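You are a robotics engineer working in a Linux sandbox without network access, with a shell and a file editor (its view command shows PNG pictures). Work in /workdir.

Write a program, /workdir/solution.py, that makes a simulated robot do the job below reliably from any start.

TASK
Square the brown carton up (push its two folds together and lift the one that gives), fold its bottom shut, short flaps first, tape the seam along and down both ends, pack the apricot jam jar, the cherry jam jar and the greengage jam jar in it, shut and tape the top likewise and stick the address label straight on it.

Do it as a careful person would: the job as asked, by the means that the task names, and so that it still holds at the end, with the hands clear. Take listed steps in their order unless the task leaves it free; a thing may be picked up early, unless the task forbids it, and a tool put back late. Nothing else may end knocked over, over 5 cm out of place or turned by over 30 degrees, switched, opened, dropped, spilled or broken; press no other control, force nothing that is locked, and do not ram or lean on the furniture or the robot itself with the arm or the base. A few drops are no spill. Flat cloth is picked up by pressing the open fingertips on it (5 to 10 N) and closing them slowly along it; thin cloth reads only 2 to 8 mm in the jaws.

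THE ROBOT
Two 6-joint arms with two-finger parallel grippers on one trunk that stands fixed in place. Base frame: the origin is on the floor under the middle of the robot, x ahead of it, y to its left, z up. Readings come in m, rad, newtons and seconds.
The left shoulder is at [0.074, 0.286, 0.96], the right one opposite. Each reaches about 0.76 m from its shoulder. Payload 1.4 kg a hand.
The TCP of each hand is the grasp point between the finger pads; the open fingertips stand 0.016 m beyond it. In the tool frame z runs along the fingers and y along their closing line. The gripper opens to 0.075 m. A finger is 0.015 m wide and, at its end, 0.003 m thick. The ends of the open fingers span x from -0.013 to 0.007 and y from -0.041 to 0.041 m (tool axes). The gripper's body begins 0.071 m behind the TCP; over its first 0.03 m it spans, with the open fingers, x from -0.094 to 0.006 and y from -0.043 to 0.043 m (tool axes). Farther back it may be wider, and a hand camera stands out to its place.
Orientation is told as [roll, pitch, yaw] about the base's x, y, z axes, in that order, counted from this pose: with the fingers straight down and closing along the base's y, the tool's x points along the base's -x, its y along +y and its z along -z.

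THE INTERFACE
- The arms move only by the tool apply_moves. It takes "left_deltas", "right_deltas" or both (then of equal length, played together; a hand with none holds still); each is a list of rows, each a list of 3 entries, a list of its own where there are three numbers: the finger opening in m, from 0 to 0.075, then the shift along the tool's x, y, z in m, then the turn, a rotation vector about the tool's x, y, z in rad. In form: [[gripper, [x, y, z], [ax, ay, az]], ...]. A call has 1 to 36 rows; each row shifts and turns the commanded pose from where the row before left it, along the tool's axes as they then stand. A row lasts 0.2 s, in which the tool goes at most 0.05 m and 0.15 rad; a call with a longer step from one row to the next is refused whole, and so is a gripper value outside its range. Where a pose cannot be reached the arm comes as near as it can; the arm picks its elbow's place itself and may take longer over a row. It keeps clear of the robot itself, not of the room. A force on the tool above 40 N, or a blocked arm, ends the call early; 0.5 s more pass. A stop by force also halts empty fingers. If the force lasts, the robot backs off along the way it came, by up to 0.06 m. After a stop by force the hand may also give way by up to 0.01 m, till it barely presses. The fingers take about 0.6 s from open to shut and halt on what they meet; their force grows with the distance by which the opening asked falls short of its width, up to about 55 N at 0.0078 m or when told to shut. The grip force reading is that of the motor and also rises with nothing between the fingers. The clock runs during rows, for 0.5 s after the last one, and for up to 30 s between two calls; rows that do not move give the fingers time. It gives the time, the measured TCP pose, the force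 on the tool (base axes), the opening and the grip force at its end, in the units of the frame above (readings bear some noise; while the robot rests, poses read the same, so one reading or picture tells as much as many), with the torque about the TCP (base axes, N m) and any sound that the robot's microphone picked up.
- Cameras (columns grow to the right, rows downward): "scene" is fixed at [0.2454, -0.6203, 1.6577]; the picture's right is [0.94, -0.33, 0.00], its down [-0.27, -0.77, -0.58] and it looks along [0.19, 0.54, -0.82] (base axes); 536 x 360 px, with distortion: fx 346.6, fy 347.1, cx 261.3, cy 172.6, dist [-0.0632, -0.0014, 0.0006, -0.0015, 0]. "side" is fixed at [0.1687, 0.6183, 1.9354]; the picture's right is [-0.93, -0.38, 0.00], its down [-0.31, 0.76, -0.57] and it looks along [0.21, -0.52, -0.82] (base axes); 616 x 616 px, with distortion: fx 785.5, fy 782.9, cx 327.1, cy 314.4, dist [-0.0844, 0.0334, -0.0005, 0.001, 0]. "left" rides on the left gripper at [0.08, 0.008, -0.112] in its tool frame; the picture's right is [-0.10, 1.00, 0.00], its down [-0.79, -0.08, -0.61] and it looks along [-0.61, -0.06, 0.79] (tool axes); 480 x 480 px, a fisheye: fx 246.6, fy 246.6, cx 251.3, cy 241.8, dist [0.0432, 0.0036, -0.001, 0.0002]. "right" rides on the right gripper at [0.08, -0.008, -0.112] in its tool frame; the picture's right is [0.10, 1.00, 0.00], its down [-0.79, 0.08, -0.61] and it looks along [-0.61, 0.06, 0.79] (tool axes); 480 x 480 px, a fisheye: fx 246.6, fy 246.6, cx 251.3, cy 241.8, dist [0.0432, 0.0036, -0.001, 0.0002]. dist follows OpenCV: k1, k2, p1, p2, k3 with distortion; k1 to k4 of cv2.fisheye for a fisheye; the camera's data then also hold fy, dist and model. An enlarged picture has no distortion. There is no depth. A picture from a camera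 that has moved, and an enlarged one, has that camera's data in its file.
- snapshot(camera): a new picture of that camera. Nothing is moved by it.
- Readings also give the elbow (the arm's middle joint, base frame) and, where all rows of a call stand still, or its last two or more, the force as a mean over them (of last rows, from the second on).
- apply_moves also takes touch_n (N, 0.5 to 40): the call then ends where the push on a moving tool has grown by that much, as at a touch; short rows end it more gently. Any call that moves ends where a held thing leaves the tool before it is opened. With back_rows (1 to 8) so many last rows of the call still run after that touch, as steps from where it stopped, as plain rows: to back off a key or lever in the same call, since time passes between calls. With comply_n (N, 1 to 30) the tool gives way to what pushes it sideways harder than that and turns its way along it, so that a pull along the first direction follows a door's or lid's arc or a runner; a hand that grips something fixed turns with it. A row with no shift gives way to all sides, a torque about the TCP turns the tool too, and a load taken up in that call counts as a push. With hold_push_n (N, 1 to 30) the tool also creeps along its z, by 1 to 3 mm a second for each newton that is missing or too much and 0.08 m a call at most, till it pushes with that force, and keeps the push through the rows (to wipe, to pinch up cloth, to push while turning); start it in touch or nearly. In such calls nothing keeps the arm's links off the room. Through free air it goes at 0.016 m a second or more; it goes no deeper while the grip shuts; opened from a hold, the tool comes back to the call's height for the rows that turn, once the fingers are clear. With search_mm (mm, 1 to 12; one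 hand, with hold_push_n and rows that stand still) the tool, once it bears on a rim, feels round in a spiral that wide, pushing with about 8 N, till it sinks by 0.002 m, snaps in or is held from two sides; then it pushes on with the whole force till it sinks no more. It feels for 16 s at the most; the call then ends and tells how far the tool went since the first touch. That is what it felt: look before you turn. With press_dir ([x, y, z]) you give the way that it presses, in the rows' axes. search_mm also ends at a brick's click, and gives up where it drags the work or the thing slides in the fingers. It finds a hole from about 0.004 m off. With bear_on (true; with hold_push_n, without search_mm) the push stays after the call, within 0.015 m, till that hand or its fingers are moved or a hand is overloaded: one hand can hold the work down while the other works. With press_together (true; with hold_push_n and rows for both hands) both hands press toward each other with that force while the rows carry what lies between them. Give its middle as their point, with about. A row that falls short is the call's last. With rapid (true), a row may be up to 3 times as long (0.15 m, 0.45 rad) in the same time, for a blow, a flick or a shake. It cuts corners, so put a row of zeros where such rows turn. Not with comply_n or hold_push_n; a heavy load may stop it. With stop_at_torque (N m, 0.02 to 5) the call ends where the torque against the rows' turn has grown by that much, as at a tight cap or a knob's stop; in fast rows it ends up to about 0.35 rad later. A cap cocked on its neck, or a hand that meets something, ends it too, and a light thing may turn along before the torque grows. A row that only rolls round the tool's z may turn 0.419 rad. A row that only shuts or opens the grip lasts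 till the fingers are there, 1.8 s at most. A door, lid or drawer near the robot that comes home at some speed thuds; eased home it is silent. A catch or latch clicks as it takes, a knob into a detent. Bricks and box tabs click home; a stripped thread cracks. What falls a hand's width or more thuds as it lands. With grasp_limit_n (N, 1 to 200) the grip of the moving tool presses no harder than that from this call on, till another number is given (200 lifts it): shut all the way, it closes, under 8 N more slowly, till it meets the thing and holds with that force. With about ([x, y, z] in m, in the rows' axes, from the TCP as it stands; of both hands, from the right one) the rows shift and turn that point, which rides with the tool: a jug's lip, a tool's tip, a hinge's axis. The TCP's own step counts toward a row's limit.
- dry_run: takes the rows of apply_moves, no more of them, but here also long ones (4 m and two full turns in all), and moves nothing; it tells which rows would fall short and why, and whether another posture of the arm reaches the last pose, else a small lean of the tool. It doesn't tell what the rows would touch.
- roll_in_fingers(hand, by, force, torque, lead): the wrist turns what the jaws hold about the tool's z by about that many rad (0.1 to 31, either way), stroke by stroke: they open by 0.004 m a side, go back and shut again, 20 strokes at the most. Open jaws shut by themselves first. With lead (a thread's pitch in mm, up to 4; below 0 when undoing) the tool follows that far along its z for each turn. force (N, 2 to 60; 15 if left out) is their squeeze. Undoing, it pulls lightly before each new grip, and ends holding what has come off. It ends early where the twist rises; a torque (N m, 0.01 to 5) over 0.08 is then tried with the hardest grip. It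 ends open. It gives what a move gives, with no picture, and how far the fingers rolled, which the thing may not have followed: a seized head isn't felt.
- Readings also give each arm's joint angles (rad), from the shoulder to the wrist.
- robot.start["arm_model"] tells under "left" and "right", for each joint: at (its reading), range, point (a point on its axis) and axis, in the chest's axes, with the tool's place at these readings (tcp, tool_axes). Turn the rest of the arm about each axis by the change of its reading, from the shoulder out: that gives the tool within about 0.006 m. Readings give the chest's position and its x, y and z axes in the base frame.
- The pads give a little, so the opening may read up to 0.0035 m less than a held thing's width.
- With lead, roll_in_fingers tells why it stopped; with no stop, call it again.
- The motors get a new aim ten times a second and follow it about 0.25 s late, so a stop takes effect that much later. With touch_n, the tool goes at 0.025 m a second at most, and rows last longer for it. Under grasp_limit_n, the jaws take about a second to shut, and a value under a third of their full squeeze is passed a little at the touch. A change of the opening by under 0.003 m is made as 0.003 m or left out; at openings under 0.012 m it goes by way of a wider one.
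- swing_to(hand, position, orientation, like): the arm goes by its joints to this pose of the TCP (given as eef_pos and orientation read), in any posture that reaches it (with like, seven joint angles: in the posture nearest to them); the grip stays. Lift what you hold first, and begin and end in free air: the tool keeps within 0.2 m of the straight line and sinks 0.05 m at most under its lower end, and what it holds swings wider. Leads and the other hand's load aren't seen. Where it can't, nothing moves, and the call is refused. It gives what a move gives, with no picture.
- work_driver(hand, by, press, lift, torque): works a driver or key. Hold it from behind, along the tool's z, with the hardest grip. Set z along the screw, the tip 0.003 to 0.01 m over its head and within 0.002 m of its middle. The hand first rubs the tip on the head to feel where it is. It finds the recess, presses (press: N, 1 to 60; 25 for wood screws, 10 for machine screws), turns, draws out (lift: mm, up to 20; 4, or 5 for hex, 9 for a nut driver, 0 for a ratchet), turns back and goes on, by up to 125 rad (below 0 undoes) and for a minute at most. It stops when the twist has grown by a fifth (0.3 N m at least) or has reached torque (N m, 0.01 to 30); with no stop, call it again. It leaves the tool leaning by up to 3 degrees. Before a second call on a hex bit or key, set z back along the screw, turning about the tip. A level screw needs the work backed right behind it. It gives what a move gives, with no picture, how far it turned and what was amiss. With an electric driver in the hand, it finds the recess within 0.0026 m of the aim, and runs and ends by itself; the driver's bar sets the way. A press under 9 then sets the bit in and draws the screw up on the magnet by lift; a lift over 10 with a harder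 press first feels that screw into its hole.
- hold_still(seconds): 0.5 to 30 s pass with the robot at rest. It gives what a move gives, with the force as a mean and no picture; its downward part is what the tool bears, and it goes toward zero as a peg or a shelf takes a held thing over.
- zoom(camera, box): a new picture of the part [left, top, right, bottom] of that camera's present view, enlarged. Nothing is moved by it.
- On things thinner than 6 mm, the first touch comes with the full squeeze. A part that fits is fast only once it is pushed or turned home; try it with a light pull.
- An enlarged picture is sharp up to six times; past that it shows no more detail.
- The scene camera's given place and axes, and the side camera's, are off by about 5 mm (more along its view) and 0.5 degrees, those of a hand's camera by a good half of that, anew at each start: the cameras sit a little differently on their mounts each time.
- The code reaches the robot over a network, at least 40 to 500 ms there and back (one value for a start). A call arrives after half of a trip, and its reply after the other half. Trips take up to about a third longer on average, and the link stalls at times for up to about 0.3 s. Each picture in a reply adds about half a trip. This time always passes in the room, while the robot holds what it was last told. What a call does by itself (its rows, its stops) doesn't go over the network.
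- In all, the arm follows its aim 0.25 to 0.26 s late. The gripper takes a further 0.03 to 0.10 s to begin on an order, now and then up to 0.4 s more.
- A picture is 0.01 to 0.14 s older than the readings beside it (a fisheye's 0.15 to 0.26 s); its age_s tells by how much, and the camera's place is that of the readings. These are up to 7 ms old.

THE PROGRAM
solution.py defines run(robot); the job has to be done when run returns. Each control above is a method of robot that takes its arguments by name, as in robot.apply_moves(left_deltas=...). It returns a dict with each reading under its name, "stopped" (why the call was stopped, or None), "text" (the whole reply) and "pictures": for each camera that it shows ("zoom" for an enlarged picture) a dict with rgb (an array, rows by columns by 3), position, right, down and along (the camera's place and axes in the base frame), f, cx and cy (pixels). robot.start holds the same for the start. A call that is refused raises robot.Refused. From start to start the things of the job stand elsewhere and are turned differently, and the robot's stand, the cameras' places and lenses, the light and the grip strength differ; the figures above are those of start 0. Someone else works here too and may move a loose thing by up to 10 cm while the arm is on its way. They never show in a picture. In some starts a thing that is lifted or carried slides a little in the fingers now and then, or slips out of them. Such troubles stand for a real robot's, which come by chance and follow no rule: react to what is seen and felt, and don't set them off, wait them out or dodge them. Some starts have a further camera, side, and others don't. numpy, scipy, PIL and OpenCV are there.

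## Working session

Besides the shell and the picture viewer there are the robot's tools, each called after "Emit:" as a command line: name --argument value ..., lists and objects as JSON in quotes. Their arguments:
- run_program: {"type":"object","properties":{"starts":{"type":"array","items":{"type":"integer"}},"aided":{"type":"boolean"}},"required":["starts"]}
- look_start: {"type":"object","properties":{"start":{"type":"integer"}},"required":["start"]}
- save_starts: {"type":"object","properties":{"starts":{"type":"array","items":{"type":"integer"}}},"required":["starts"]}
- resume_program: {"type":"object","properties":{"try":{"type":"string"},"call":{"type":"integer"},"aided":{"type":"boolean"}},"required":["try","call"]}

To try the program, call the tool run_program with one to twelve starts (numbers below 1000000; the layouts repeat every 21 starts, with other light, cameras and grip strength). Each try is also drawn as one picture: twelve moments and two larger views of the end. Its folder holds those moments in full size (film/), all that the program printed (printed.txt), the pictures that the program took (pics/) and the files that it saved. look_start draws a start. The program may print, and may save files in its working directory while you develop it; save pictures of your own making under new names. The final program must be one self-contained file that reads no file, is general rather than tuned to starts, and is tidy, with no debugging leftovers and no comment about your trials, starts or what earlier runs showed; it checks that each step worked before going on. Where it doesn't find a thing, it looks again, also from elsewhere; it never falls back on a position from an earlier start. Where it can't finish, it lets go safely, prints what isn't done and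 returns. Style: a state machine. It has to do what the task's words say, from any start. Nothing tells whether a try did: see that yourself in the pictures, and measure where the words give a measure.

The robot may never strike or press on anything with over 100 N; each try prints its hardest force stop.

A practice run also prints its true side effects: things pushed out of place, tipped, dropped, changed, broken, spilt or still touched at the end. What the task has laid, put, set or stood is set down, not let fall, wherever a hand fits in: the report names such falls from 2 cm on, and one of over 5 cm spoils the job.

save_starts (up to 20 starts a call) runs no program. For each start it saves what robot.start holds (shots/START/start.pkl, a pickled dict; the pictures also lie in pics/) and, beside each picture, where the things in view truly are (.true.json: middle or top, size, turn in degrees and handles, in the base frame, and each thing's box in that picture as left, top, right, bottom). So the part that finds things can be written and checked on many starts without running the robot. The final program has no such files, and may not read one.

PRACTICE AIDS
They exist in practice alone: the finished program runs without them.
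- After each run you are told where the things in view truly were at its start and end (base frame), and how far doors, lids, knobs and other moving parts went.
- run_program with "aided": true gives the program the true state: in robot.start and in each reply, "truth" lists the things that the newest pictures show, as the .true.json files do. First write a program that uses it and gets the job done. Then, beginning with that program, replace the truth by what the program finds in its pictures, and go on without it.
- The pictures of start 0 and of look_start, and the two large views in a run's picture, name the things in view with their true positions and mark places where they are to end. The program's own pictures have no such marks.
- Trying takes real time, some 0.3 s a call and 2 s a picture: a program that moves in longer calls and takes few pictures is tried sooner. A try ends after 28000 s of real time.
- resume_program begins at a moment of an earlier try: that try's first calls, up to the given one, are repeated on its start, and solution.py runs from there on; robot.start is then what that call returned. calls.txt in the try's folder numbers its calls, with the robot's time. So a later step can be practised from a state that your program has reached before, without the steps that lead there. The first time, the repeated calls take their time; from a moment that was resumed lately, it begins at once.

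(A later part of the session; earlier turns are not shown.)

```bash
cd /workdir; ls dev runs; cat dev/mk.sh; cat dev/dog.py
```

```text
dev:
bot0.py
dbg.py
dog.py
e1.py
e2.py
kin.py
mk.sh
mock.py
mont.py
motion.py
off.py
reg.py

runs:
002_start0
003_start0
004_start0
005_start0
006_start0
006_start3
007_start0
007_start3
008_start0
009_start0
010_start0
011_start0
012_start0
013_start0
#!/bin/bash
cd /workdir/dev; (cat "$@"; if [ -n "$RES" ]; then echo "STATE = '$(base64 -w0 /workdir/runs/$RES)'"; fi; sed "s/DOGTIME/${DOG:-600}/g" dog.py) > /workdir/solution.py; python3 -m py_compile /workdir/solution.py && echo ok; date


_run = run
def run(robot):
    import os, signal, threading, traceback
    def bark(*a):
        print('WATCHDOG', flush=True); traceback.print_stack(); raise SystemExit(1)
    try:
        signal.signal(signal.SIGALRM, bark); signal.alarm(DOGTIME)
    except Exception as e:
        print('no alarm', e)
    t = threading.Timer(DOGTIME + 30, lambda: os._exit(3)); t.daemon = True; t.start()
    t0 = time.time()
    import sys, types
    if __name__ not in sys.modules or not hasattr(sys.modules[__name__], "Arm"):
        m = sys.modules.get(Arm.__module__) or sys.modules.setdefault(Arm.__module__, types.ModuleType(Arm.__module__))
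        m.__dict__.update({k: v for k, v in globals().items() if isinstance(v, type) and v.__module__ == Arm.__module__})
    try:
        _run(robot)
    finally:
        t.cancel(); print('wall %.0f s' % (time.time() - t0))
```

```bash
cd /workdir/dev; cat kin.py; cat motion.py; cat dbg.py; cat mock.py
```

```text
import math, time
import numpy as np
import cv2
from scipy.spatial.transform import Rotation as Rot

def vec(*a): return np.array(a, float)
def unit(v):
    v = np.asarray(v, float); return v / (np.linalg.norm(v) + 1e-12)
def norm(v): return float(np.linalg.norm(v))
def rotv(v): return Rot.from_rotvec(v).as_matrix()
def logr(R): return Rot.from_matrix(R).as_rotvec()
def rx(a): return rotv([a, 0, 0])
def ry(a): return rotv([0, a, 0])
def rz(a): return rotv([0, 0, a])
rad = math.radians
deg = math.degrees
X, Y, Z = np.eye(3)
DOWN = np.diag([-1., 1, -1])
def from_rpy(o): return Rot.from_euler('xyz', o).as_matrix() @ DOWN
def to_rpy(R): return Rot.from_matrix(R @ DOWN).as_euler('xyz')
def frame(z, x=None, y=None):
    z = unit(z)
    if x is not None:
        x = unit(np.asarray(x, float) - np.dot(x, z) * z); y = np.cross(z, x)
    else:
        y = unit(np.asarray(y, float) - np.dot(y, z) * z); x = np.cross(y, z)
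    return np.column_stack([x, y, z])

BASE = {'left': vec(.06, .3, .96), 'right': vec(.06, -.3, .96)}
LO = vec(-2.58, -1.535, .035, -1.535, .035, -2.059)
HI = vec(3.01, 2.059, 3.054, 1.535, 3.106, 2.059)
UP, FORE, BEND, L4, L5, OFF = .264, .2523, .2403, .074, .167, .044
def ik(hand, p, R):
    sg = 1 if hand == 'right' else -1
    w = p - OFF * R[:, 0] - L5 * R[:, 2] - BASE[hand]
    az = math.atan2(w[1], w[0])
    f, l = vec(math.cos(az), math.sin(az), 0), vec(-math.sin(az), math.cos(az), 0)
    z = R[:, 2]
    pitch = math.atan2(z @ f, z[2]) % (2 * math.pi)
    side = math.asin(np.clip(z @ l, -1, 1))
    a5 = -math.cos(pitch) * f + math.sin(pitch) * Z
    roll = math.atan2(np.cross(-a5, R[:, 0]) @ z, -a5 @ R[:, 0])
    r, h = w @ f - .02 - L4 * math.sin(pitch), w[2] - L4 * math.cos(pitch)
    d = math.hypot(r, h)
    c = (d * d - UP * UP - FORE * FORE) / (2 * UP * FORE)
    e = math.acos(np.clip(c, -1, 1))
    q2 = math.atan2(r, h) - math.atan2(FORE * math.sin(e), UP + FORE * math.cos(e))
    q3 = e + BEND
    q = vec(sg * az, q2, q3, pitch - q2 - q3, math.pi / 2 - sg * side, sg * roll)
    return q, UP + FORE - d
def margin(hand, p, R):
    q, slack = ik(hand, p, R)
    return min(np.min(q - LO), np.min(HI - q), slack * 8)
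def fk(hand, q):
    sg = 1 if hand == 'right' else -1
    az = sg * q[0]
    f, l = vec(math.cos(az), math.sin(az), 0), vec(-math.sin(az), math.cos(az), 0)
    d = lambda a: math.sin(a) * f + math.cos(a) * Z
    sh = BASE[hand] + .02 * f
    el = sh + UP * d(q[1]); j4 = el + FORE * d(q[1] + q[2] - BEND)
    pitch = q[1] + q[2] + q[3]
    w = j4 + L4 * d(pitch)
    side = -sg * (q[4] - math.pi / 2)
    z = math.cos(side) * d(pitch) + math.sin(side) * l
    a5 = -math.cos(pitch) * f + math.sin(pitch) * Z
    R = frame(z, x=rotv(z * sg * q[5]) @ -a5)
    return w + L5 * z + OFF * R[:, 0], R, [sh, el, j4, w]
def jacobian(hand, q, point):
    """How a point that rides with the tool moves with each joint."""
    p, R, _ = fk(hand, q)
    local = R.T @ (point - p)
    cols = []
    for e in np.eye(6) * 1e-4:
        p2, R2, _ = fk(hand, q + e)
        cols.append((p2 + R2 @ local - point) / 1e-4)
    return np.column_stack(cols)
def project(cam, P):
    P = np.asarray(P, float); d = P - cam['position']
    x, y, z = d @ cam['right'], d @ cam['down'], d @ cam['along']
    k = cam.get('dist')
    if cam.get('model') == 'fisheye':
        r = np.hypot(x, y) + 1e-12; t = np.arctan2(r, z); t2 = t * t
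        s = t * (1 + t2 * (k[0] + t2 * (k[1] + t2 * (k[2] + t2 * k[3])))) / r
        u, v = x * s, y * s
    else:
        u, v = x / z, y / z
        if k is not None:
            r2 = u * u + v * v; s = 1 + r2 * (k[0] + r2 * (k[1] + r2 * k[4]))
            u, v = u * s + 2 * k[2] * u * v + k[3] * (r2 + 2 * u * u), v * s + k[2] * (r2 + 2 * v * v) + 2 * k[3] * u * v
    return np.stack([cam['cx'] + cam['f'] * u, cam['cy'] + cam.get('fy', cam['f']) * v], -1)

HANDS = ('left', 'right')
DEAD_BAND = vec(.007, .021, .017, .018, .017, .014)
SAG = vec(0, 0, .003, 0, 0, 0)
STIFFNESS = vec(80, 80, 80, 10, 10, 10)
TIP = vec(-.003, 0, .016)
NONE = np.zeros(3)


class Aim:
    """Where a point of the tool is to be, how the tool is turned, and the force it is to exert there."""
    def __init__(self, p, R, grip=None, force=NONE, point=NONE, by_joints=False):
        self.p, self.R, self.grip = np.array(p, float), R, grip
        self.force, self.point, self.by_joints = np.array(force, float), np.array(point, float), by_joints

    @property
    def tcp(self):
        return self.p - self.R @ self.point

    def at(self, point):
        return self.tcp + self.R @ point

    def but(self, shift=NONE, **changes):
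        fields = dict(p=self.p, R=self.R, grip=self.grip, force=self.force, point=self.point)
        if 'point' in changes:
            fields['p'] = self.at(changes['point'])
        fields.update(changes)
        fields['p'] = fields['p'] + shift
        return Aim(**fields)

    def toward(self, other, t, hand):
        force = self.force + (other.force - self.force) * t
        grip = self.grip if other.grip is None else other.grip
        if other.by_joints:
            q0, q1 = ik(hand, self.tcp, self.R)[0], ik(hand, other.tcp, other.R)[0]
            p, R, _ = fk(hand, q0 + (q1 - q0) * t)
            return Aim(p + R @ other.point, R, grip, force, other.point)
        p0 = self.at(other.point)
        return Aim(p0 + (other.p - p0) * t, self.R @ rotv(logr(self.R.T @ other.R) * t), grip, force, other.point)


class Arm:
    """Turns aims into commands that make up for the joints' friction and softness."""
    def __init__(self, hand, reading):
        self.hand = hand
        self.read(reading)
        self.aim = Aim(self.p, self.R, min(self.width, .075))
        self.sent = (self.p, self.R)
        self.q_aim = self.q
        self.lag, self.trim = np.zeros(6), np.zeros(6)
        self.load = None

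    def read(self, reading):
        self.p, self.R = vec(*reading[self.hand + '_eef_pos']), from_rpy(reading[self.hand + '_orientation'])
        self.force, self.width = vec(*reading[self.hand + '_contact_force']), reading[self.hand + '_grip_width']
        self.q = ik(self.hand, self.p, self.R)[0]

    def at(self, point):
        return self.p + self.R @ point

    def command(self, aim):
        q = ik(self.hand, aim.tcp, aim.R)[0]
        self.lag = np.clip(self.lag + (q - self.q_aim) / .003, -1, 1)
        self.aim, self.q_aim = aim, q
        torque = np.zeros(6)
        if aim.force.any():
            torque += jacobian(self.hand, q, aim.p).T @ aim.force
        if self.load is not None:
            weight, centre = self.load
            torque += jacobian(self.hand, q, aim.at(centre)).T @ (Z * weight)
        q = q + DEAD_BAND * self.lag - SAG + self.trim + torque / STIFFNESS
        return fk(self.hand, np.clip(q, SEND_LO, SEND_HI))[:2]

    def row_to(self, pose, grip):
        (p0, R0), self.sent = self.sent, pose
        return [float(np.clip(grip, 0, .075)), (R0.T @ (pose[0] - p0)).tolist(), logr(R0.T @ pose[1]).tolist()]

    def rebase(self, poses, why):
        """After a stop the command is the measured pose, or lies on the path as far along as the tool got."""
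        best = None
        if 'measured' in why:
            best, poses = (0, (self.p, self.R)), []
        for (p0, R0), (p1, R1) in zip(poses, poses[1:]):
            for t in np.linspace(0, 1, 11):
                p, R = p0 + (p1 - p0) * t, R0 @ rotv(logr(R0.T @ R1) * t)
                miss = norm(p - self.p) + .1 * norm(logr(R.T @ self.R))
                if best is None or miss < best[0]:
                    best = miss, (p, R)
        self.sent = best[1]
        self.aim, self.q_aim = Aim(self.p, self.R, self.aim.grip), self.q


SEND_LO, SEND_HI = LO + vec(.01, .01, .3, .008, .01, .01), HI - .008


class Body:
    """Both arms."""
    def __init__(self, robot):
        self.robot = robot
        self.arms = {hand: Arm(hand, robot.start) for hand in HANDS}
        self.left, self.right = self.arms['left'], self.arms['right']
        self.heard = ''

    def call(self, name, **args):
        reply = getattr(self.robot, name)(**args)
        if 'left_eef_pos' in reply:
            for arm in self.arms.values():
                arm.read(reply)
        return reply

    def move(self, speed=.18, rest=0, options=None, **ways):
        """Plays lists of aims, both hands in step; tells why the robot stopped, if it did."""
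        ways = {hand: [way] if isinstance(way, Aim) else list(way) for hand, way in ways.items() if way is not None}
        count = max(len(way) for way in ways.values())
        knots = {hand: [self.arms[hand].aim] for hand in ways}
        lengths = []
        for k in range(count):
            length = 0.
            for hand, way in ways.items():
                a = knots[hand][-1]
                goal = way[min(k, len(way) - 1)]
                b = goal.but(grip=a.grip if goal.grip is None else goal.grip, by_joints=goal.by_joints)
                knots[hand].append(b)
                middle = a.toward(b, .5, hand)
                length = max(length, norm(middle.tcp - a.tcp) + norm(b.tcp - middle.tcp), norm(logr(a.R.T @ b.R)) / 3.3,
                             norm(b.force - a.force) / 300, .02 * speed if b.grip != a.grip else 0)
            lengths.append(max(length, 1e-4))
        marks = np.concatenate([[0], np.cumsum(lengths)])
        rows = max(1, math.ceil(marks[-1] / (.2 * speed) + .7))
        pace = np.minimum(1, .55 * np.minimum(np.arange(1, rows + 1), np.arange(rows, 0, -1) * .8))
        poses = {hand: [self.arms[hand].sent] for hand in ways}
        grips = {hand: [] for hand in ways}
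        for s in list(np.cumsum(pace) / pace.sum() * marks[-1]) + [marks[-1]] * rest:
            k = min(int(np.searchsorted(marks, s - 1e-9)), count) - 1
            t = min(1., (s - marks[k]) / lengths[k])
            aims = {hand: knots[hand][k].toward(knots[hand][k + 1], t, hand) for hand in ways}
            new = {hand: self.arms[hand].command(aims[hand]) for hand in ways}
            old = {hand: poses[hand][-1] for hand in ways}
            parts = max(1, *(math.ceil(max(norm(new[h][0] - old[h][0]) / .0495, norm(logr(old[h][1].T @ new[h][1])) / .149)) for h in ways))
            for hand in ways:
                (p0, R0), (p1, R1) = old[hand], new[hand]
                for i in range(1, parts + 1):
                    poses[hand].append((p0 + (p1 - p0) * i / parts, R0 @ rotv(logr(R0.T @ R1) * i / parts)))
                    grips[hand].append(aims[hand].grip)
        total = len(next(iter(grips.values())))
        size = math.ceil(total / math.ceil(total / 36))
        for first in range(0, total, size):
            args = {hand + '_deltas': [self.arms[hand].row_to(pose, grip) for pose, grip in
                                       zip(poses[hand][first + 1:first + size + 1], grips[hand][first:])] for hand in ways}
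            reply = self.call('apply_moves', **args, **(options or {}))
            if reply['stopped']:
                for hand in ways:
                    self.arms[hand].rebase(poses[hand][first:first + size + 1], reply['stopped'])
                return reply['stopped']
        return None

    def settle(self, *hands, tries=2, within=.002):
        """Trims the commands until the hands, in free air, read as aimed."""
        for _ in range(tries):
            off = [self.arms[hand] for hand in hands
                   if norm(self.arms[hand].at(self.arms[hand].aim.point) - self.arms[hand].aim.p) > within
                   or norm(logr(self.arms[hand].R.T @ self.arms[hand].aim.R)) > 6 * within]
            if not off:
                return
            for arm in off:
                error = arm.q_aim - arm.q
                big = np.abs(error) > .003
                turned = big & (error * arm.lag < 0)
                arm.trim += np.where(big & (turned | (np.abs(arm.lag) > .9)), .8 * error, 0)
                arm.lag = np.where(big, np.sign(error), arm.lag)
            self.move(rest=1, **{arm.hand: arm.aim for arm in off})

import pickle, json, base64
from PIL import Image
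np.set_printoptions(precision=4, suppress=True, linewidth=170)
STATE = None
class Dev(Body):
    n = 0; T = {}
    def call(self, name, **args):
        r = Body.call(self, name, **args); self.n += 1; self.last = r
        if r.get('truth'): self.T = {t['name'].replace('brown carton ', ''): t for t in r['truth']}
        odd = [l for l in r['text'].split('\n') if not l.startswith(('stop', 'clock', 'left_', 'right_', 'chest', 'left joints', 'right joints', 'picture', 'zoom'))]
        if name == 'apply_moves' and (odd or r['stopped']): print(f'[{self.n}]', r['stopped'], [o[:200] for o in odd])
        return r
    def mark(self, tag=''):
        d = {k: v for k, v in self.__dict__.items() if k not in ('robot', 'last')}
        pickle.dump(d, open(f'state_{self.n}.pkl', 'wb')); print(f'== mark {tag} call {self.n} t={self.last.get("clock")}')
    def show(self, tag, *hs):
        for h in hs or HANDS:
            a = self.arms[h]
            print(f'{tag} {h[0]} p', np.round(a.at(a.aim.point), 3), 'err', np.round((a.at(a.aim.point) - a.aim.p) * 1e3), 'deg', np.round(np.degrees(logr(a.R @ a.aim.R.T)), 1), 'F', a.force, 'w', a.width, 'm %.2f' % margin(h, a.aim.tcp, a.aim.R))
    def snap(self, cam, name, box=None):
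        r = self.call('zoom', camera=cam, box=box) if box else self.call('snapshot', camera=cam)
        p = r['pictures']['zoom' if box else cam]
        Image.fromarray(p['rgb']).save(name + '.png'); pickle.dump((p, r.get('truth'), {h: (a.p, a.R) for h, a in self.arms.items()}), open(name + '.pkl', 'wb'))
        return p
    def look(self, name, P, size=.5, cam='side'):
        c = self.cams[cam]; P = np.array(P, float)
        u, v = project(c, P); h = size / 2 * c['f'] / norm(P - c['position']); H, W = c['shape']
        self.snap(cam, name, [int(max(0, u - h * W / H)), int(max(0, v - h)), int(min(W, u + h * W / H)), int(min(H, v + h))])
        self.angles(name)
    def angles(self, tag=''):
        c = self.T.get('brown carton', {})
        print(tag, 'A', ' '.join(f"{''.join(w[0] for w in k.split())}={t['now']:.0f}" for k, t in sorted(self.T.items()) if 'now' in t), c.get('centre'), c.get('yaw'), c.get('tilt'))
def begin(robot, cls=None):
    b = (cls or Dev)(robot); b.last = robot.start
    if STATE:
        import io
        class U(pickle.Unpickler):
            def find_class(s, m, n): return globals()[n] if n in globals() and not m.startswith('numpy') else super().find_class(m, n)
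        b.__dict__.update(U(io.BytesIO(base64.b64decode(STATE))).load())
    else:
        b.cams = {k: {**{a: v for a, v in p.items() if a != 'rgb'}, 'shape': p['rgb'].shape[:2]} for k, p in robot.start['pictures'].items()}
        b.T = b.T0 = {t['name'].replace('brown carton ', ''): t for t in robot.start.get('truth', [])}
    return b
"""Runs /workdir/solution.py on an ideal arm with a frozen world: catches python errors and unreachable poses."""
import sys, os, pickle, json, glob, numpy as np, types
start = int(sys.argv[1]) if len(sys.argv) > 1 else 0
os.makedirs('/tmp/mock', exist_ok=True); os.chdir('/tmp/mock')
m = types.ModuleType('solution'); sys.modules['solution'] = m
exec(compile(open('/workdir/solution.py').read(), 'solution.py', 'exec'), m.__dict__)
S = pickle.load(open(f'/workdir/shots/{start}/start.pkl', 'rb')); T = {}
for f in glob.glob(f'/workdir/shots/{start}/pics/*.true.json'):
    for t in json.load(open(f))['things']: T[t['name']] = t
T.setdefault('red tape gun', {'name': 'red tape gun', 'centre': [.67, -.344, .769], 'yaw': -90., 'handles': [[.653, -.251, .769]]})
S['truth'] = list(T.values())
worst = {}
oc = m.Arm.command
def cmd(self, aim):
    mg = m.margin(self.hand, aim.tcp, aim.R)
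    if mg < worst.get(self.hand, (9,))[0]: worst[self.hand] = (mg, np.round(m.ik(self.hand, aim.tcp, aim.R)[0], 2), np.round(aim.tcp, 3))
    return oc(self, aim)
m.Arm.command = cmd
om = m.Body.move
def move(self, *a, **k):
    worst.clear(); r = om(self, *a, **k)
    for h, w in worst.items():
        if w[0] < .06: print(f'!!! MARGIN line {sys._getframe(1).f_lineno} {sys._getframe(1).f_code.co_name}', h, w)
    return r
m.Body.move = move
oi = m.Arm.read
def read(self, r):
    oi(self, r)
    if hasattr(self, 'aim'):
        self.p, self.R, self.q, self.width = self.aim.tcp, self.aim.R, self.q_aim, self.aim.grip
m.Arm.read = read
m.Dev.show = m.Dev.angles = lambda *a, **k: None
class R:
    start = S; t = 0
    class Refused(Exception): pass
    def rep(s, **k): return {**S, 'text': 'clock', 'clock': round(R.t, 1), **k}
    def apply_moves(s, **k):
        for h in m.HANDS:
            for g, d, w in k.get(h + '_deltas', []): assert np.linalg.norm(d) <= .05 and np.linalg.norm(w) <= .15 and 0 <= g <= .075
        R.t += .7 + .2 * max(len(k.get(h + '_deltas', [])) for h in m.HANDS); return s.rep()
    def zoom(s, camera, box): return s.rep(pictures={'zoom': S['pictures'][camera]})
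    def __getattr__(s, n): return lambda **k: s.rep()
m.run(R()); print('sim time', R.t)
```

View /workdir/start0/pics/000_side.png

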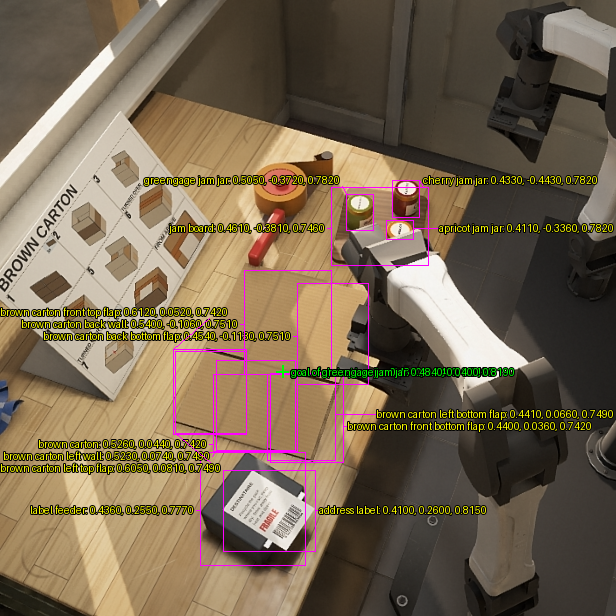

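```bash
cd /workdir/dev; cat e1.py; echo ------; cat e2.py; echo -----; cat ../runs/008_start0/calls.txt | cut -c1-200; cat ../runs/008_start0/printed.txt | cut -c1-220; cat ../runs/009_start0/printed.txt | cut -c1-220; ls ../runs/008_start0
```

```text
def run(robot):
    b = begin(robot)
    def geo():
        T = b.T; c = vec(*T['brown carton']['centre']); yaw = rad(T['brown carton']['yaw']); c[2] = .74
        e = vec(math.cos(yaw), math.sin(yaw), 0); return c - e*.105, c + e*.255, e, rz(yaw + math.pi/2)
    PADL = vec(-.003, .0375, .016)
    pl, pr, e, Q = geo()
    L = lambda p, f=NONE: Aim(p, Q @ rx(-.3) @ ry(-.2) @ DOWN, .075, f, PADL)
    R = lambda p, f=NONE: Aim(p + e*.005, Q @ rx(.15) @ ry(-.3) @ DOWN, 0, f, TIP)
    b.move(left=[L(pl - e*.02 + Z*z) for z in (.15, .03)], right=[R(pr + e*.015 + Z*z) for z in (.15, .03)])
    b.move(left=L(pl - e*.02 - Z*.004), right=R(pr + e*.015 - Z*.004), speed=.06); b.show('down')
    zl, zr = b.left.at(b.left.aim.point)[2] - .7395, b.right.at(b.right.aim.point)[2] - .7395
    pl = pl + Z*zl; pr = pr + Z*zr
    b.move(left=[L(pl), L(pl, e*8)], right=[R(pr), R(pr, -e*8)], speed=.05); b.show('in'); b.angles()
    b.move(right=R(pr + Z*.015, -e*8 + Z), speed=.04); b.show('lift'); b.angles()
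    b.mark()
    for F in (13, 16, 19, 22, 25, 28):
        s = b.move(left=L(pl, e*F - Z), right=R(pr + Z*.015, -e*F + Z), speed=.02, options=dict(comply_n=30)); b.show(f'F{F}'); b.angles()
        if s or b.T['left wall']['now'] > 4: break
    b.look('c0', (pl + pr)/2); b.mark()
------
def run(robot):
    b = Bot(robot); rng = np.random.default_rng(1); log = []
    b.rows({'left': [(vec(.25,.42,1.0), DOWN, .075)], 'right': [(vec(.25,-.5,1.0), DOWN, .075)]})
    cam = 'side'; c = robot.start['pictures'][cam]
    k = 0
    for y in (-.4,-.13,.13,.4):
        zoomat(b, cam, vec(.55,y,.74), .45, f'm{k}'); k += 1
    b.snap('scene', 'sc')
    q = {h: ik(h, *b.cmd[h])[0] for h in HANDS}
    def rec(tag):
        log.append((tag, {h: (b.cmd[h][0].copy(), b.cmd[h][1].copy(), b.q(h), b.pose(h), b.force(h), vec(*b.last[h+'_ft_torque'])) for h in HANDS}))
    for i in range(10):
        W = {}
        for h in HANDS:
            sg = 1 if h == 'left' else -1
            for n in range(300):
                p = vec(rng.uniform(.33,.58), sg*rng.uniform(.12,.35), rng.uniform(.88,1.02))
                R = rz(rng.uniform(-1.2,1.2)-sg*.2) ; R = rx(rng.uniform(-.5,.5))@ry(rng.uniform(-.6,.1))@R@DOWN
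                p0, R0 = b.cmd[h]
                if min(margin(h, p0+(p-p0)*t, R0@rotv(logr(R0.T@R)*t)) for t in np.linspace(.1,1,10)) > .2 and (p+R@vec(.08,0,-.112))[1]*sg>.06: break
            else: p, R = b.cmd[h]
            W[h] = [(p, R, None)]
        b.rows(W); rec('move'); b.rows(W); rec('still')
        for h in HANDS: b.snap(h, f'{h}{i}')
        for j in range(2):
            d = rng.normal(size=3)*.012; w = rng.normal(size=3)*.04
            if min(margin(h, b.cmd[h][0]+d, b.cmd[h][1]@rotv(w)) for h in HANDS) < .15: continue
            b.rows({h: [(b.cmd[h][0]+d, b.cmd[h][1]@rotv(w), None)]*2 for h in HANDS}); rec('small')
    # stiffness against the table
    b.go('right', vec(.25,-.4,1.0), DOWN)
    R = ry(-.3)@DOWN
    b.go('left', vec(.5,.1,.9), R, 0)
    for z in (.8,.78,.77,.76,.75,.74,.73,.72,.71,.70,.72,.74,.76,.78):
        b.rows({'left': [(vec(.5,.1,z), R, 0)]*4}); rec('press'); b.show(f'z{z}', 'left')
    pickle.dump(log, open('log.pkl', 'wb'))
-----
1 4.0 s apply_moves
2 5.5 s apply_moves
3 6.8 s apply_moves
4 7.0 s zoom
5 8.6 s apply_moves
6 8.8 s zoom
7 10.3 s apply_moves
8 10.5 s zoom
9 12.3 s apply_moves
10 12.4 s zoom
11 14.4 s apply_moves
12 14.5 s zoom
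13 16.5 s apply_moves
14 16.6 s zoom
15 18.6 s apply_moves
16 18.8 s zoom
17 20.8 s apply_moves
18 20.9 s zoom
19 25.9 s hold_still
20 26.1 s zoom
pre l p [0.514 0.167 0.761] err [-1.  2.  1.] deg [0.2 0.6 0.1] F [-0.3 -0.9  0.2] w 0.0 m 0.42
pre r p [ 0.549 -0.229  0.758] err [-1.  1. -2.] deg [-0.   0.2  0.1] F [ 0.3 -0.9  0.6] w 0.0 m 0.60
 A bbf=0 btf=0 bw=178 fbf=0 ftf=0 lbf=0 ltf=0 lw=2 rbf=-0 [0.526, 0.044, 0.742] -85.0 0
down l p [0.516 0.167 0.741] err [ 0.  1. 13.] deg [-0.   0.  -0.1] F [-0.4 -0.6  8. ] w 0.0 m 0.44
down r p [ 0.552 -0.229  0.74 ] err [ 2.  1. 12.] deg [ 0.1 -0.5 -0. ] F [-2.4 -2.7  7.3] w 0.0 m 0.62
in l p [0.515 0.155 0.743] err [-2.  3.  2.] deg [ 0.8  0.2 -0.2] F [-0.5  4.4 -0.3] w 0.0 m 0.43
in r p [ 0.547 -0.202  0.741] err [-2. 11.  0.] deg [0.6 0.2 1. ] F [ 1.2 -3.6  1.1] w 0.0 m 0.63
 A bbf=0 btf=0 bw=178 fbf=0 ftf=0 lbf=0 ltf=0 lw=2 rbf=-0 [0.529, 0.052, 0.742] -86.0 0
a0 A bbf=0 btf=0 bw=178 fbf=0 ftf=0 lbf=0 ltf=0 lw=2 rbf=-0 [0.529, 0.052, 0.742] -86.0 0
== mark  call 4 t=None
a8 l p [0.515 0.155 0.742] err [-1.  4.  1.] deg [ 1.2  0.4 -0.3] F [2.3 3.5 3. ] w 0.0 m 0.48
a8 r p [ 0.539 -0.203  0.745] err [ -9.   9. -14.] deg [0.4 2.2 1. ] F [-1.  -1.7 -2.8] w 0.0 m 0.61
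nopic A bbf=0 btf=0 bw=178 fbf=0 ftf=0 lbf=0 ltf=-0 lw=2 rbf=-0 [0.527, 0.051, 0.743] -87.0 1
b0 A bbf=0 btf=0 bw=178 fbf=0 ftf=0 lbf=0 ltf=-0 lw=2 rbf=-0 [0.527, 0.052, 0.743] -87.0 1
a16 l p [0.516 0.154 0.742] err [-1.  6.  1.] deg [ 1.7  0.4 -0.1] F [1.6 3.8 2.2] w 0.0 m 0.52
a16 r p [ 0.539 -0.203  0.766] err [ -9.   8. -12.] deg [0.6 2.  0.8] F [ 0.  -1.  -2.6] w 0.0 m 0.59
nopic A bbf=0 btf=2 bw=178 fbf=0 ftf=1 lbf=0 ltf=-0 lw=2 rbf=-0 [0.527, 0.051, 0.749] -87.0 4
b1 A bbf=0 btf=2 bw=178 fbf=0 ftf=1 lbf=0 ltf=-0 lw=2 rbf=-0 [0.527, 0.051, 0.749] -87.0 4
a30 l p [0.516 0.152 0.742] err [-2. 13.  1.] deg [3.  0.5 0.3] F [1.4 5.5 3.5] w 0.0 m 0.59
a30 r p [ 0.543 -0.199  0.802] err [-5.  6. -7.] deg [0.6 1.6 0.6] F [-0.1 -3.3 -1.8] w 0.0 m 0.55
nopic A bbf=0 btf=2 bw=178 fbf=0 ftf=1 lbf=0 ltf=-0 lw=2 rbf=-0 [0.528, 0.051, 0.76] -87.0 9
b2 A bbf=0 btf=2 bw=178 fbf=0 ftf=1 lbf=0 ltf=-0 lw=2 rbf=-0 [0.528, 0.051, 0.76] -87.0 9
a50 l p [0.517 0.149 0.742] err [-2. 29.  1.] deg [5.3 1.  1.3] F [0.3 7.2 4.2] w 0.0 m 0.65
a50 r p [ 0.543 -0.194  0.836] err [ -3.  -2. -10.] deg [-0.8  1.3  0. ] F [ 0.4 -4.  -0.1] w 0.0 m 0.49
nopic A bbf=0 btf=2 bw=178 fbf=0 ftf=1 lbf=0 ltf=-0 lw=2 rbf=-0 [0.529, 0.051, 0.77] -87.0 15
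b3 A bbf=0 btf=2 bw=178 fbf=0 ftf=1 lbf=0 ltf=-0 lw=2 rbf=-0 [0.529, 0.051, 0.77] -87.0 15
a70 l p [0.518 0.145 0.741] err [-3. 52. -1.] deg [9.  2.6 2.9] F [-2.6 13.8 10.4] w 0.0 m 0.69
a70 r p [ 0.546 -0.188  0.86 ] err [  1. -14.  -9.] deg [-2.1  0.7 -0.9] F [ 0.6 -6.  -0.4] w 0.0 m 0.45
nopic A bbf=0 btf=2 bw=178 fbf=0 ftf=1 lbf=0 ltf=-0 lw=2 rbf=-0 [0.531, 0.051, 0.777] -87.0 19
b4 A bbf=0 btf=2 bw=178 fbf=0 ftf=1 lbf=0 ltf=-0 lw=2 rbf=-0 [0.531, 0.051, 0.777] -87.0 19
a90 l p [0.522 0.14  0.74 ] err [-3. 78. -1.] deg [13.9  3.3  4.8] F [-4.4 21.9 18.4] w 0.0 m 0.73
a90 r p [ 0.553 -0.184  0.874] err [  9. -31.  -4.] deg [-3.7 -0.9 -2. ] F [  0.8 -10.4   3.4] w 0.0 m 0.44
nopic A bbf=0 btf=2 bw=178 fbf=0 ftf=1 lbf=0 ltf=-0 lw=2 rbf=-0 [0.536, 0.05, 0.781] -86.0 21
b5 A bbf=0 btf=2 bw=178 fbf=0 ftf=1 lbf=0 ltf=-0 lw=2 rbf=-0 [0.536, 0.05, 0.781] -86.0 21
== mark  call 16 t=None
[17] stopped in row 6 (left hand): the force on the tool passed its limit at 40 N (the readings are from after the stop); the commanded pose is now the measured one ['stops so far: 1, the hardest at 40 N', 'stopped in ro
c0 A bbf=0 btf=2 bw=178 fbf=0 ftf=1 lbf=0 ltf=-0 lw=2 rbf=-0 [0.547, 0.02, 0.778] -88.0 20
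c1 A bbf=0 btf=2 bw=178 fbf=0 ftf=1 lbf=0 ltf=-0 lw=2 rbf=-0 [0.547, 0.021, 0.778] -88.0 20
wall 65 s
a0 A bbf=0 btf=0 bw=178 fbf=0 ftf=0 lbf=0 ltf=0 lw=2 rbf=-0 [0.529, 0.052, 0.742] -86.0 0
a1 A bbf=0 btf=0 bw=178 fbf=0 ftf=0 lbf=0 ltf=0 lw=2 rbf=-0 [0.529, 0.052, 0.742] -86.0 0
F7 l p [0.516 0.153 0.745] err [-1.  1.  4.] deg [ 0.6  0.2 -0.1] F [-2.  10.1  0.3] w 0.0 m 0.43
F7 r p [ 0.546 -0.202  0.742] err [-2. 11.  1.] deg [0.8 0.3 1.1] F [ 3.9 -6.5  1.2] w 0.0 m 0.63
 A bbf=0 btf=0 bw=178 fbf=0 lbf=0 ltf=0 lw=2 rbf=-0 rw=2 [0.53, 0.051, 0.743] -86.0 1
F10 l p [0.516 0.151 0.745] err [-1. -0.  4.] deg [ 0.3  0.  -0.3] F [-1.5 11.  -1.2] w 0.0 m 0.43
F10 r p [ 0.546 -0.201  0.742] err [-3. 12.  1.] deg [0.8 0.3 1.1] F [ 3.5 -7.8 -0.7] w 0.0 m 0.63
 A bbf=0 btf=0 bw=178 fbf=0 lbf=0 ltf=0 lw=2 rbf=-0 rw=2 [0.53, 0.051, 0.744] -86.0 1
F13 l p [0.516 0.15  0.746] err [-0. -2.  5.] deg [ 0.2  0.  -0.3] F [-2.  13.6 -0.7] w 0.0 m 0.43
F13 r p [ 0.546 -0.2    0.742] err [-3. 13.  1.] deg [1.  0.2 1.2] F [  3.8 -11.2   0.3] w 0.0 m 0.63
 A bbf=0 btf=0 bw=178 fbf=0 lbf=0 ltf=0 lw=2 rbf=-0 rw=2 [0.53, 0.051, 0.744] -86.0 1
[13] stopped in row 2 (left hand): the arm was blocked (hand on something outside); the commanded pose is now the measured one ['stops so far: 1', 'stopped in row 2 (left hand): the arm was blocked (hand on something out
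F16 l p [0.51  0.152 0.76 ] err [0. 0. 0.] deg [0. 0. 0.] F [-0.1  1.5 -0.6] w 0.0 m 0.42
F16 r p [ 0.539 -0.209  0.755] err [0. 0. 0.] deg [0. 0. 0.] F [-0.2 -2.3  1.1] w 0.0 m 0.63
 A bbf=0 btf=0 bw=178 fbf=0 lbf=0 ltf=0 lw=2 rbf=-0 rw=2 [0.53, 0.051, 0.744] -86.0 1
[14] None ['stops so far: 1']
F19 l p [0.51  0.176 0.742] err [-7. 25.  1.] deg [ 4.8  1.3 -0.3] F [1.4 6.3 7.9] w 0.0 m 0.43
F19 r p [ 0.543 -0.18   0.748] err [-6. 33.  7.] deg [4.9 0.2 3.8] F [-1.4 -2.8  0.1] w 0.0 m 0.63
 A bbf=0 btf=0 bw=178 fbf=0 lbf=0 ltf=0 lw=2 rbf=-0 rw=2 [0.531, 0.075, 0.742] -88.0 0
[15] None ['stops so far: 1']
F22 l p [0.51  0.175 0.741] err [-7. 23.  0.] deg [ 4.6  1.3 -0.4] F [-1.4 12.5  7.7] w 0.0 m 0.43
F22 r p [ 0.542 -0.179  0.75 ] err [-6. 34.  9.] deg [5.  0.6 3.9] F [-1.9 -4.9  0.5] w 0.0 m 0.63
 A bbf=0 btf=0 bw=178 fbf=0 lbf=0 ltf=0 lw=2 rbf=-0 rw=2 [0.532, 0.075, 0.742] -87.0 0
[16] None ['stops so far: 1']
F25 l p [0.51  0.173 0.741] err [-7. 21.  0.] deg [ 4.4  1.3 -0.6] F [-3.5 15.   7. ] w 0.0 m 0.43
F25 r p [ 0.542 -0.178  0.748] err [-7. 35.  8.] deg [5.2 0.7 4. ] F [-2.7 -8.1  0.5] w 0.0 m 0.63
 A bbf=0 btf=0 bw=178 fbf=0 lbf=0 ltf=0 lw=2 rbf=-0 rw=2 [0.531, 0.074, 0.742] -88.0 0
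[17] None ['stops so far: 1']
F28 l p [0.51  0.171 0.741] err [-7. 19.  0.] deg [ 4.2  1.2 -1. ] F [-2.8 17.3  5.7] w 0.0 m 0.43
F28 r p [ 0.542 -0.177  0.749] err [-7. 36.  8.] deg [5.3 1.  4. ] F [ -2.1 -12.2   2.6] w 0.0 m 0.63
 A bbf=0 btf=0 bw=178 fbf=0 lbf=0 ltf=0 lw=2 rbf=-0 rw=2 [0.532, 0.074, 0.742] -87.0 0
c0 A bbf=0 btf=0 bw=178 fbf=0 ftf=0 lbf=0 ltf=0 lw=2 rbf=-0 [0.532, 0.074, 0.742] -87.0 0
wall 34 s
a0.pkl
a0.png
b0.pkl
b0.png
b1.pkl
b1.png
b2.pkl
b2.png
b3.pkl
b3.png
b4.pkl
b4.png
b5.pkl
b5.png
c0.pkl
c0.png
c1.pkl
c1.png
calls.txt
film
film.png
pics
printed.txt
solution.py
state_16.pkl
state_4.pkl
```

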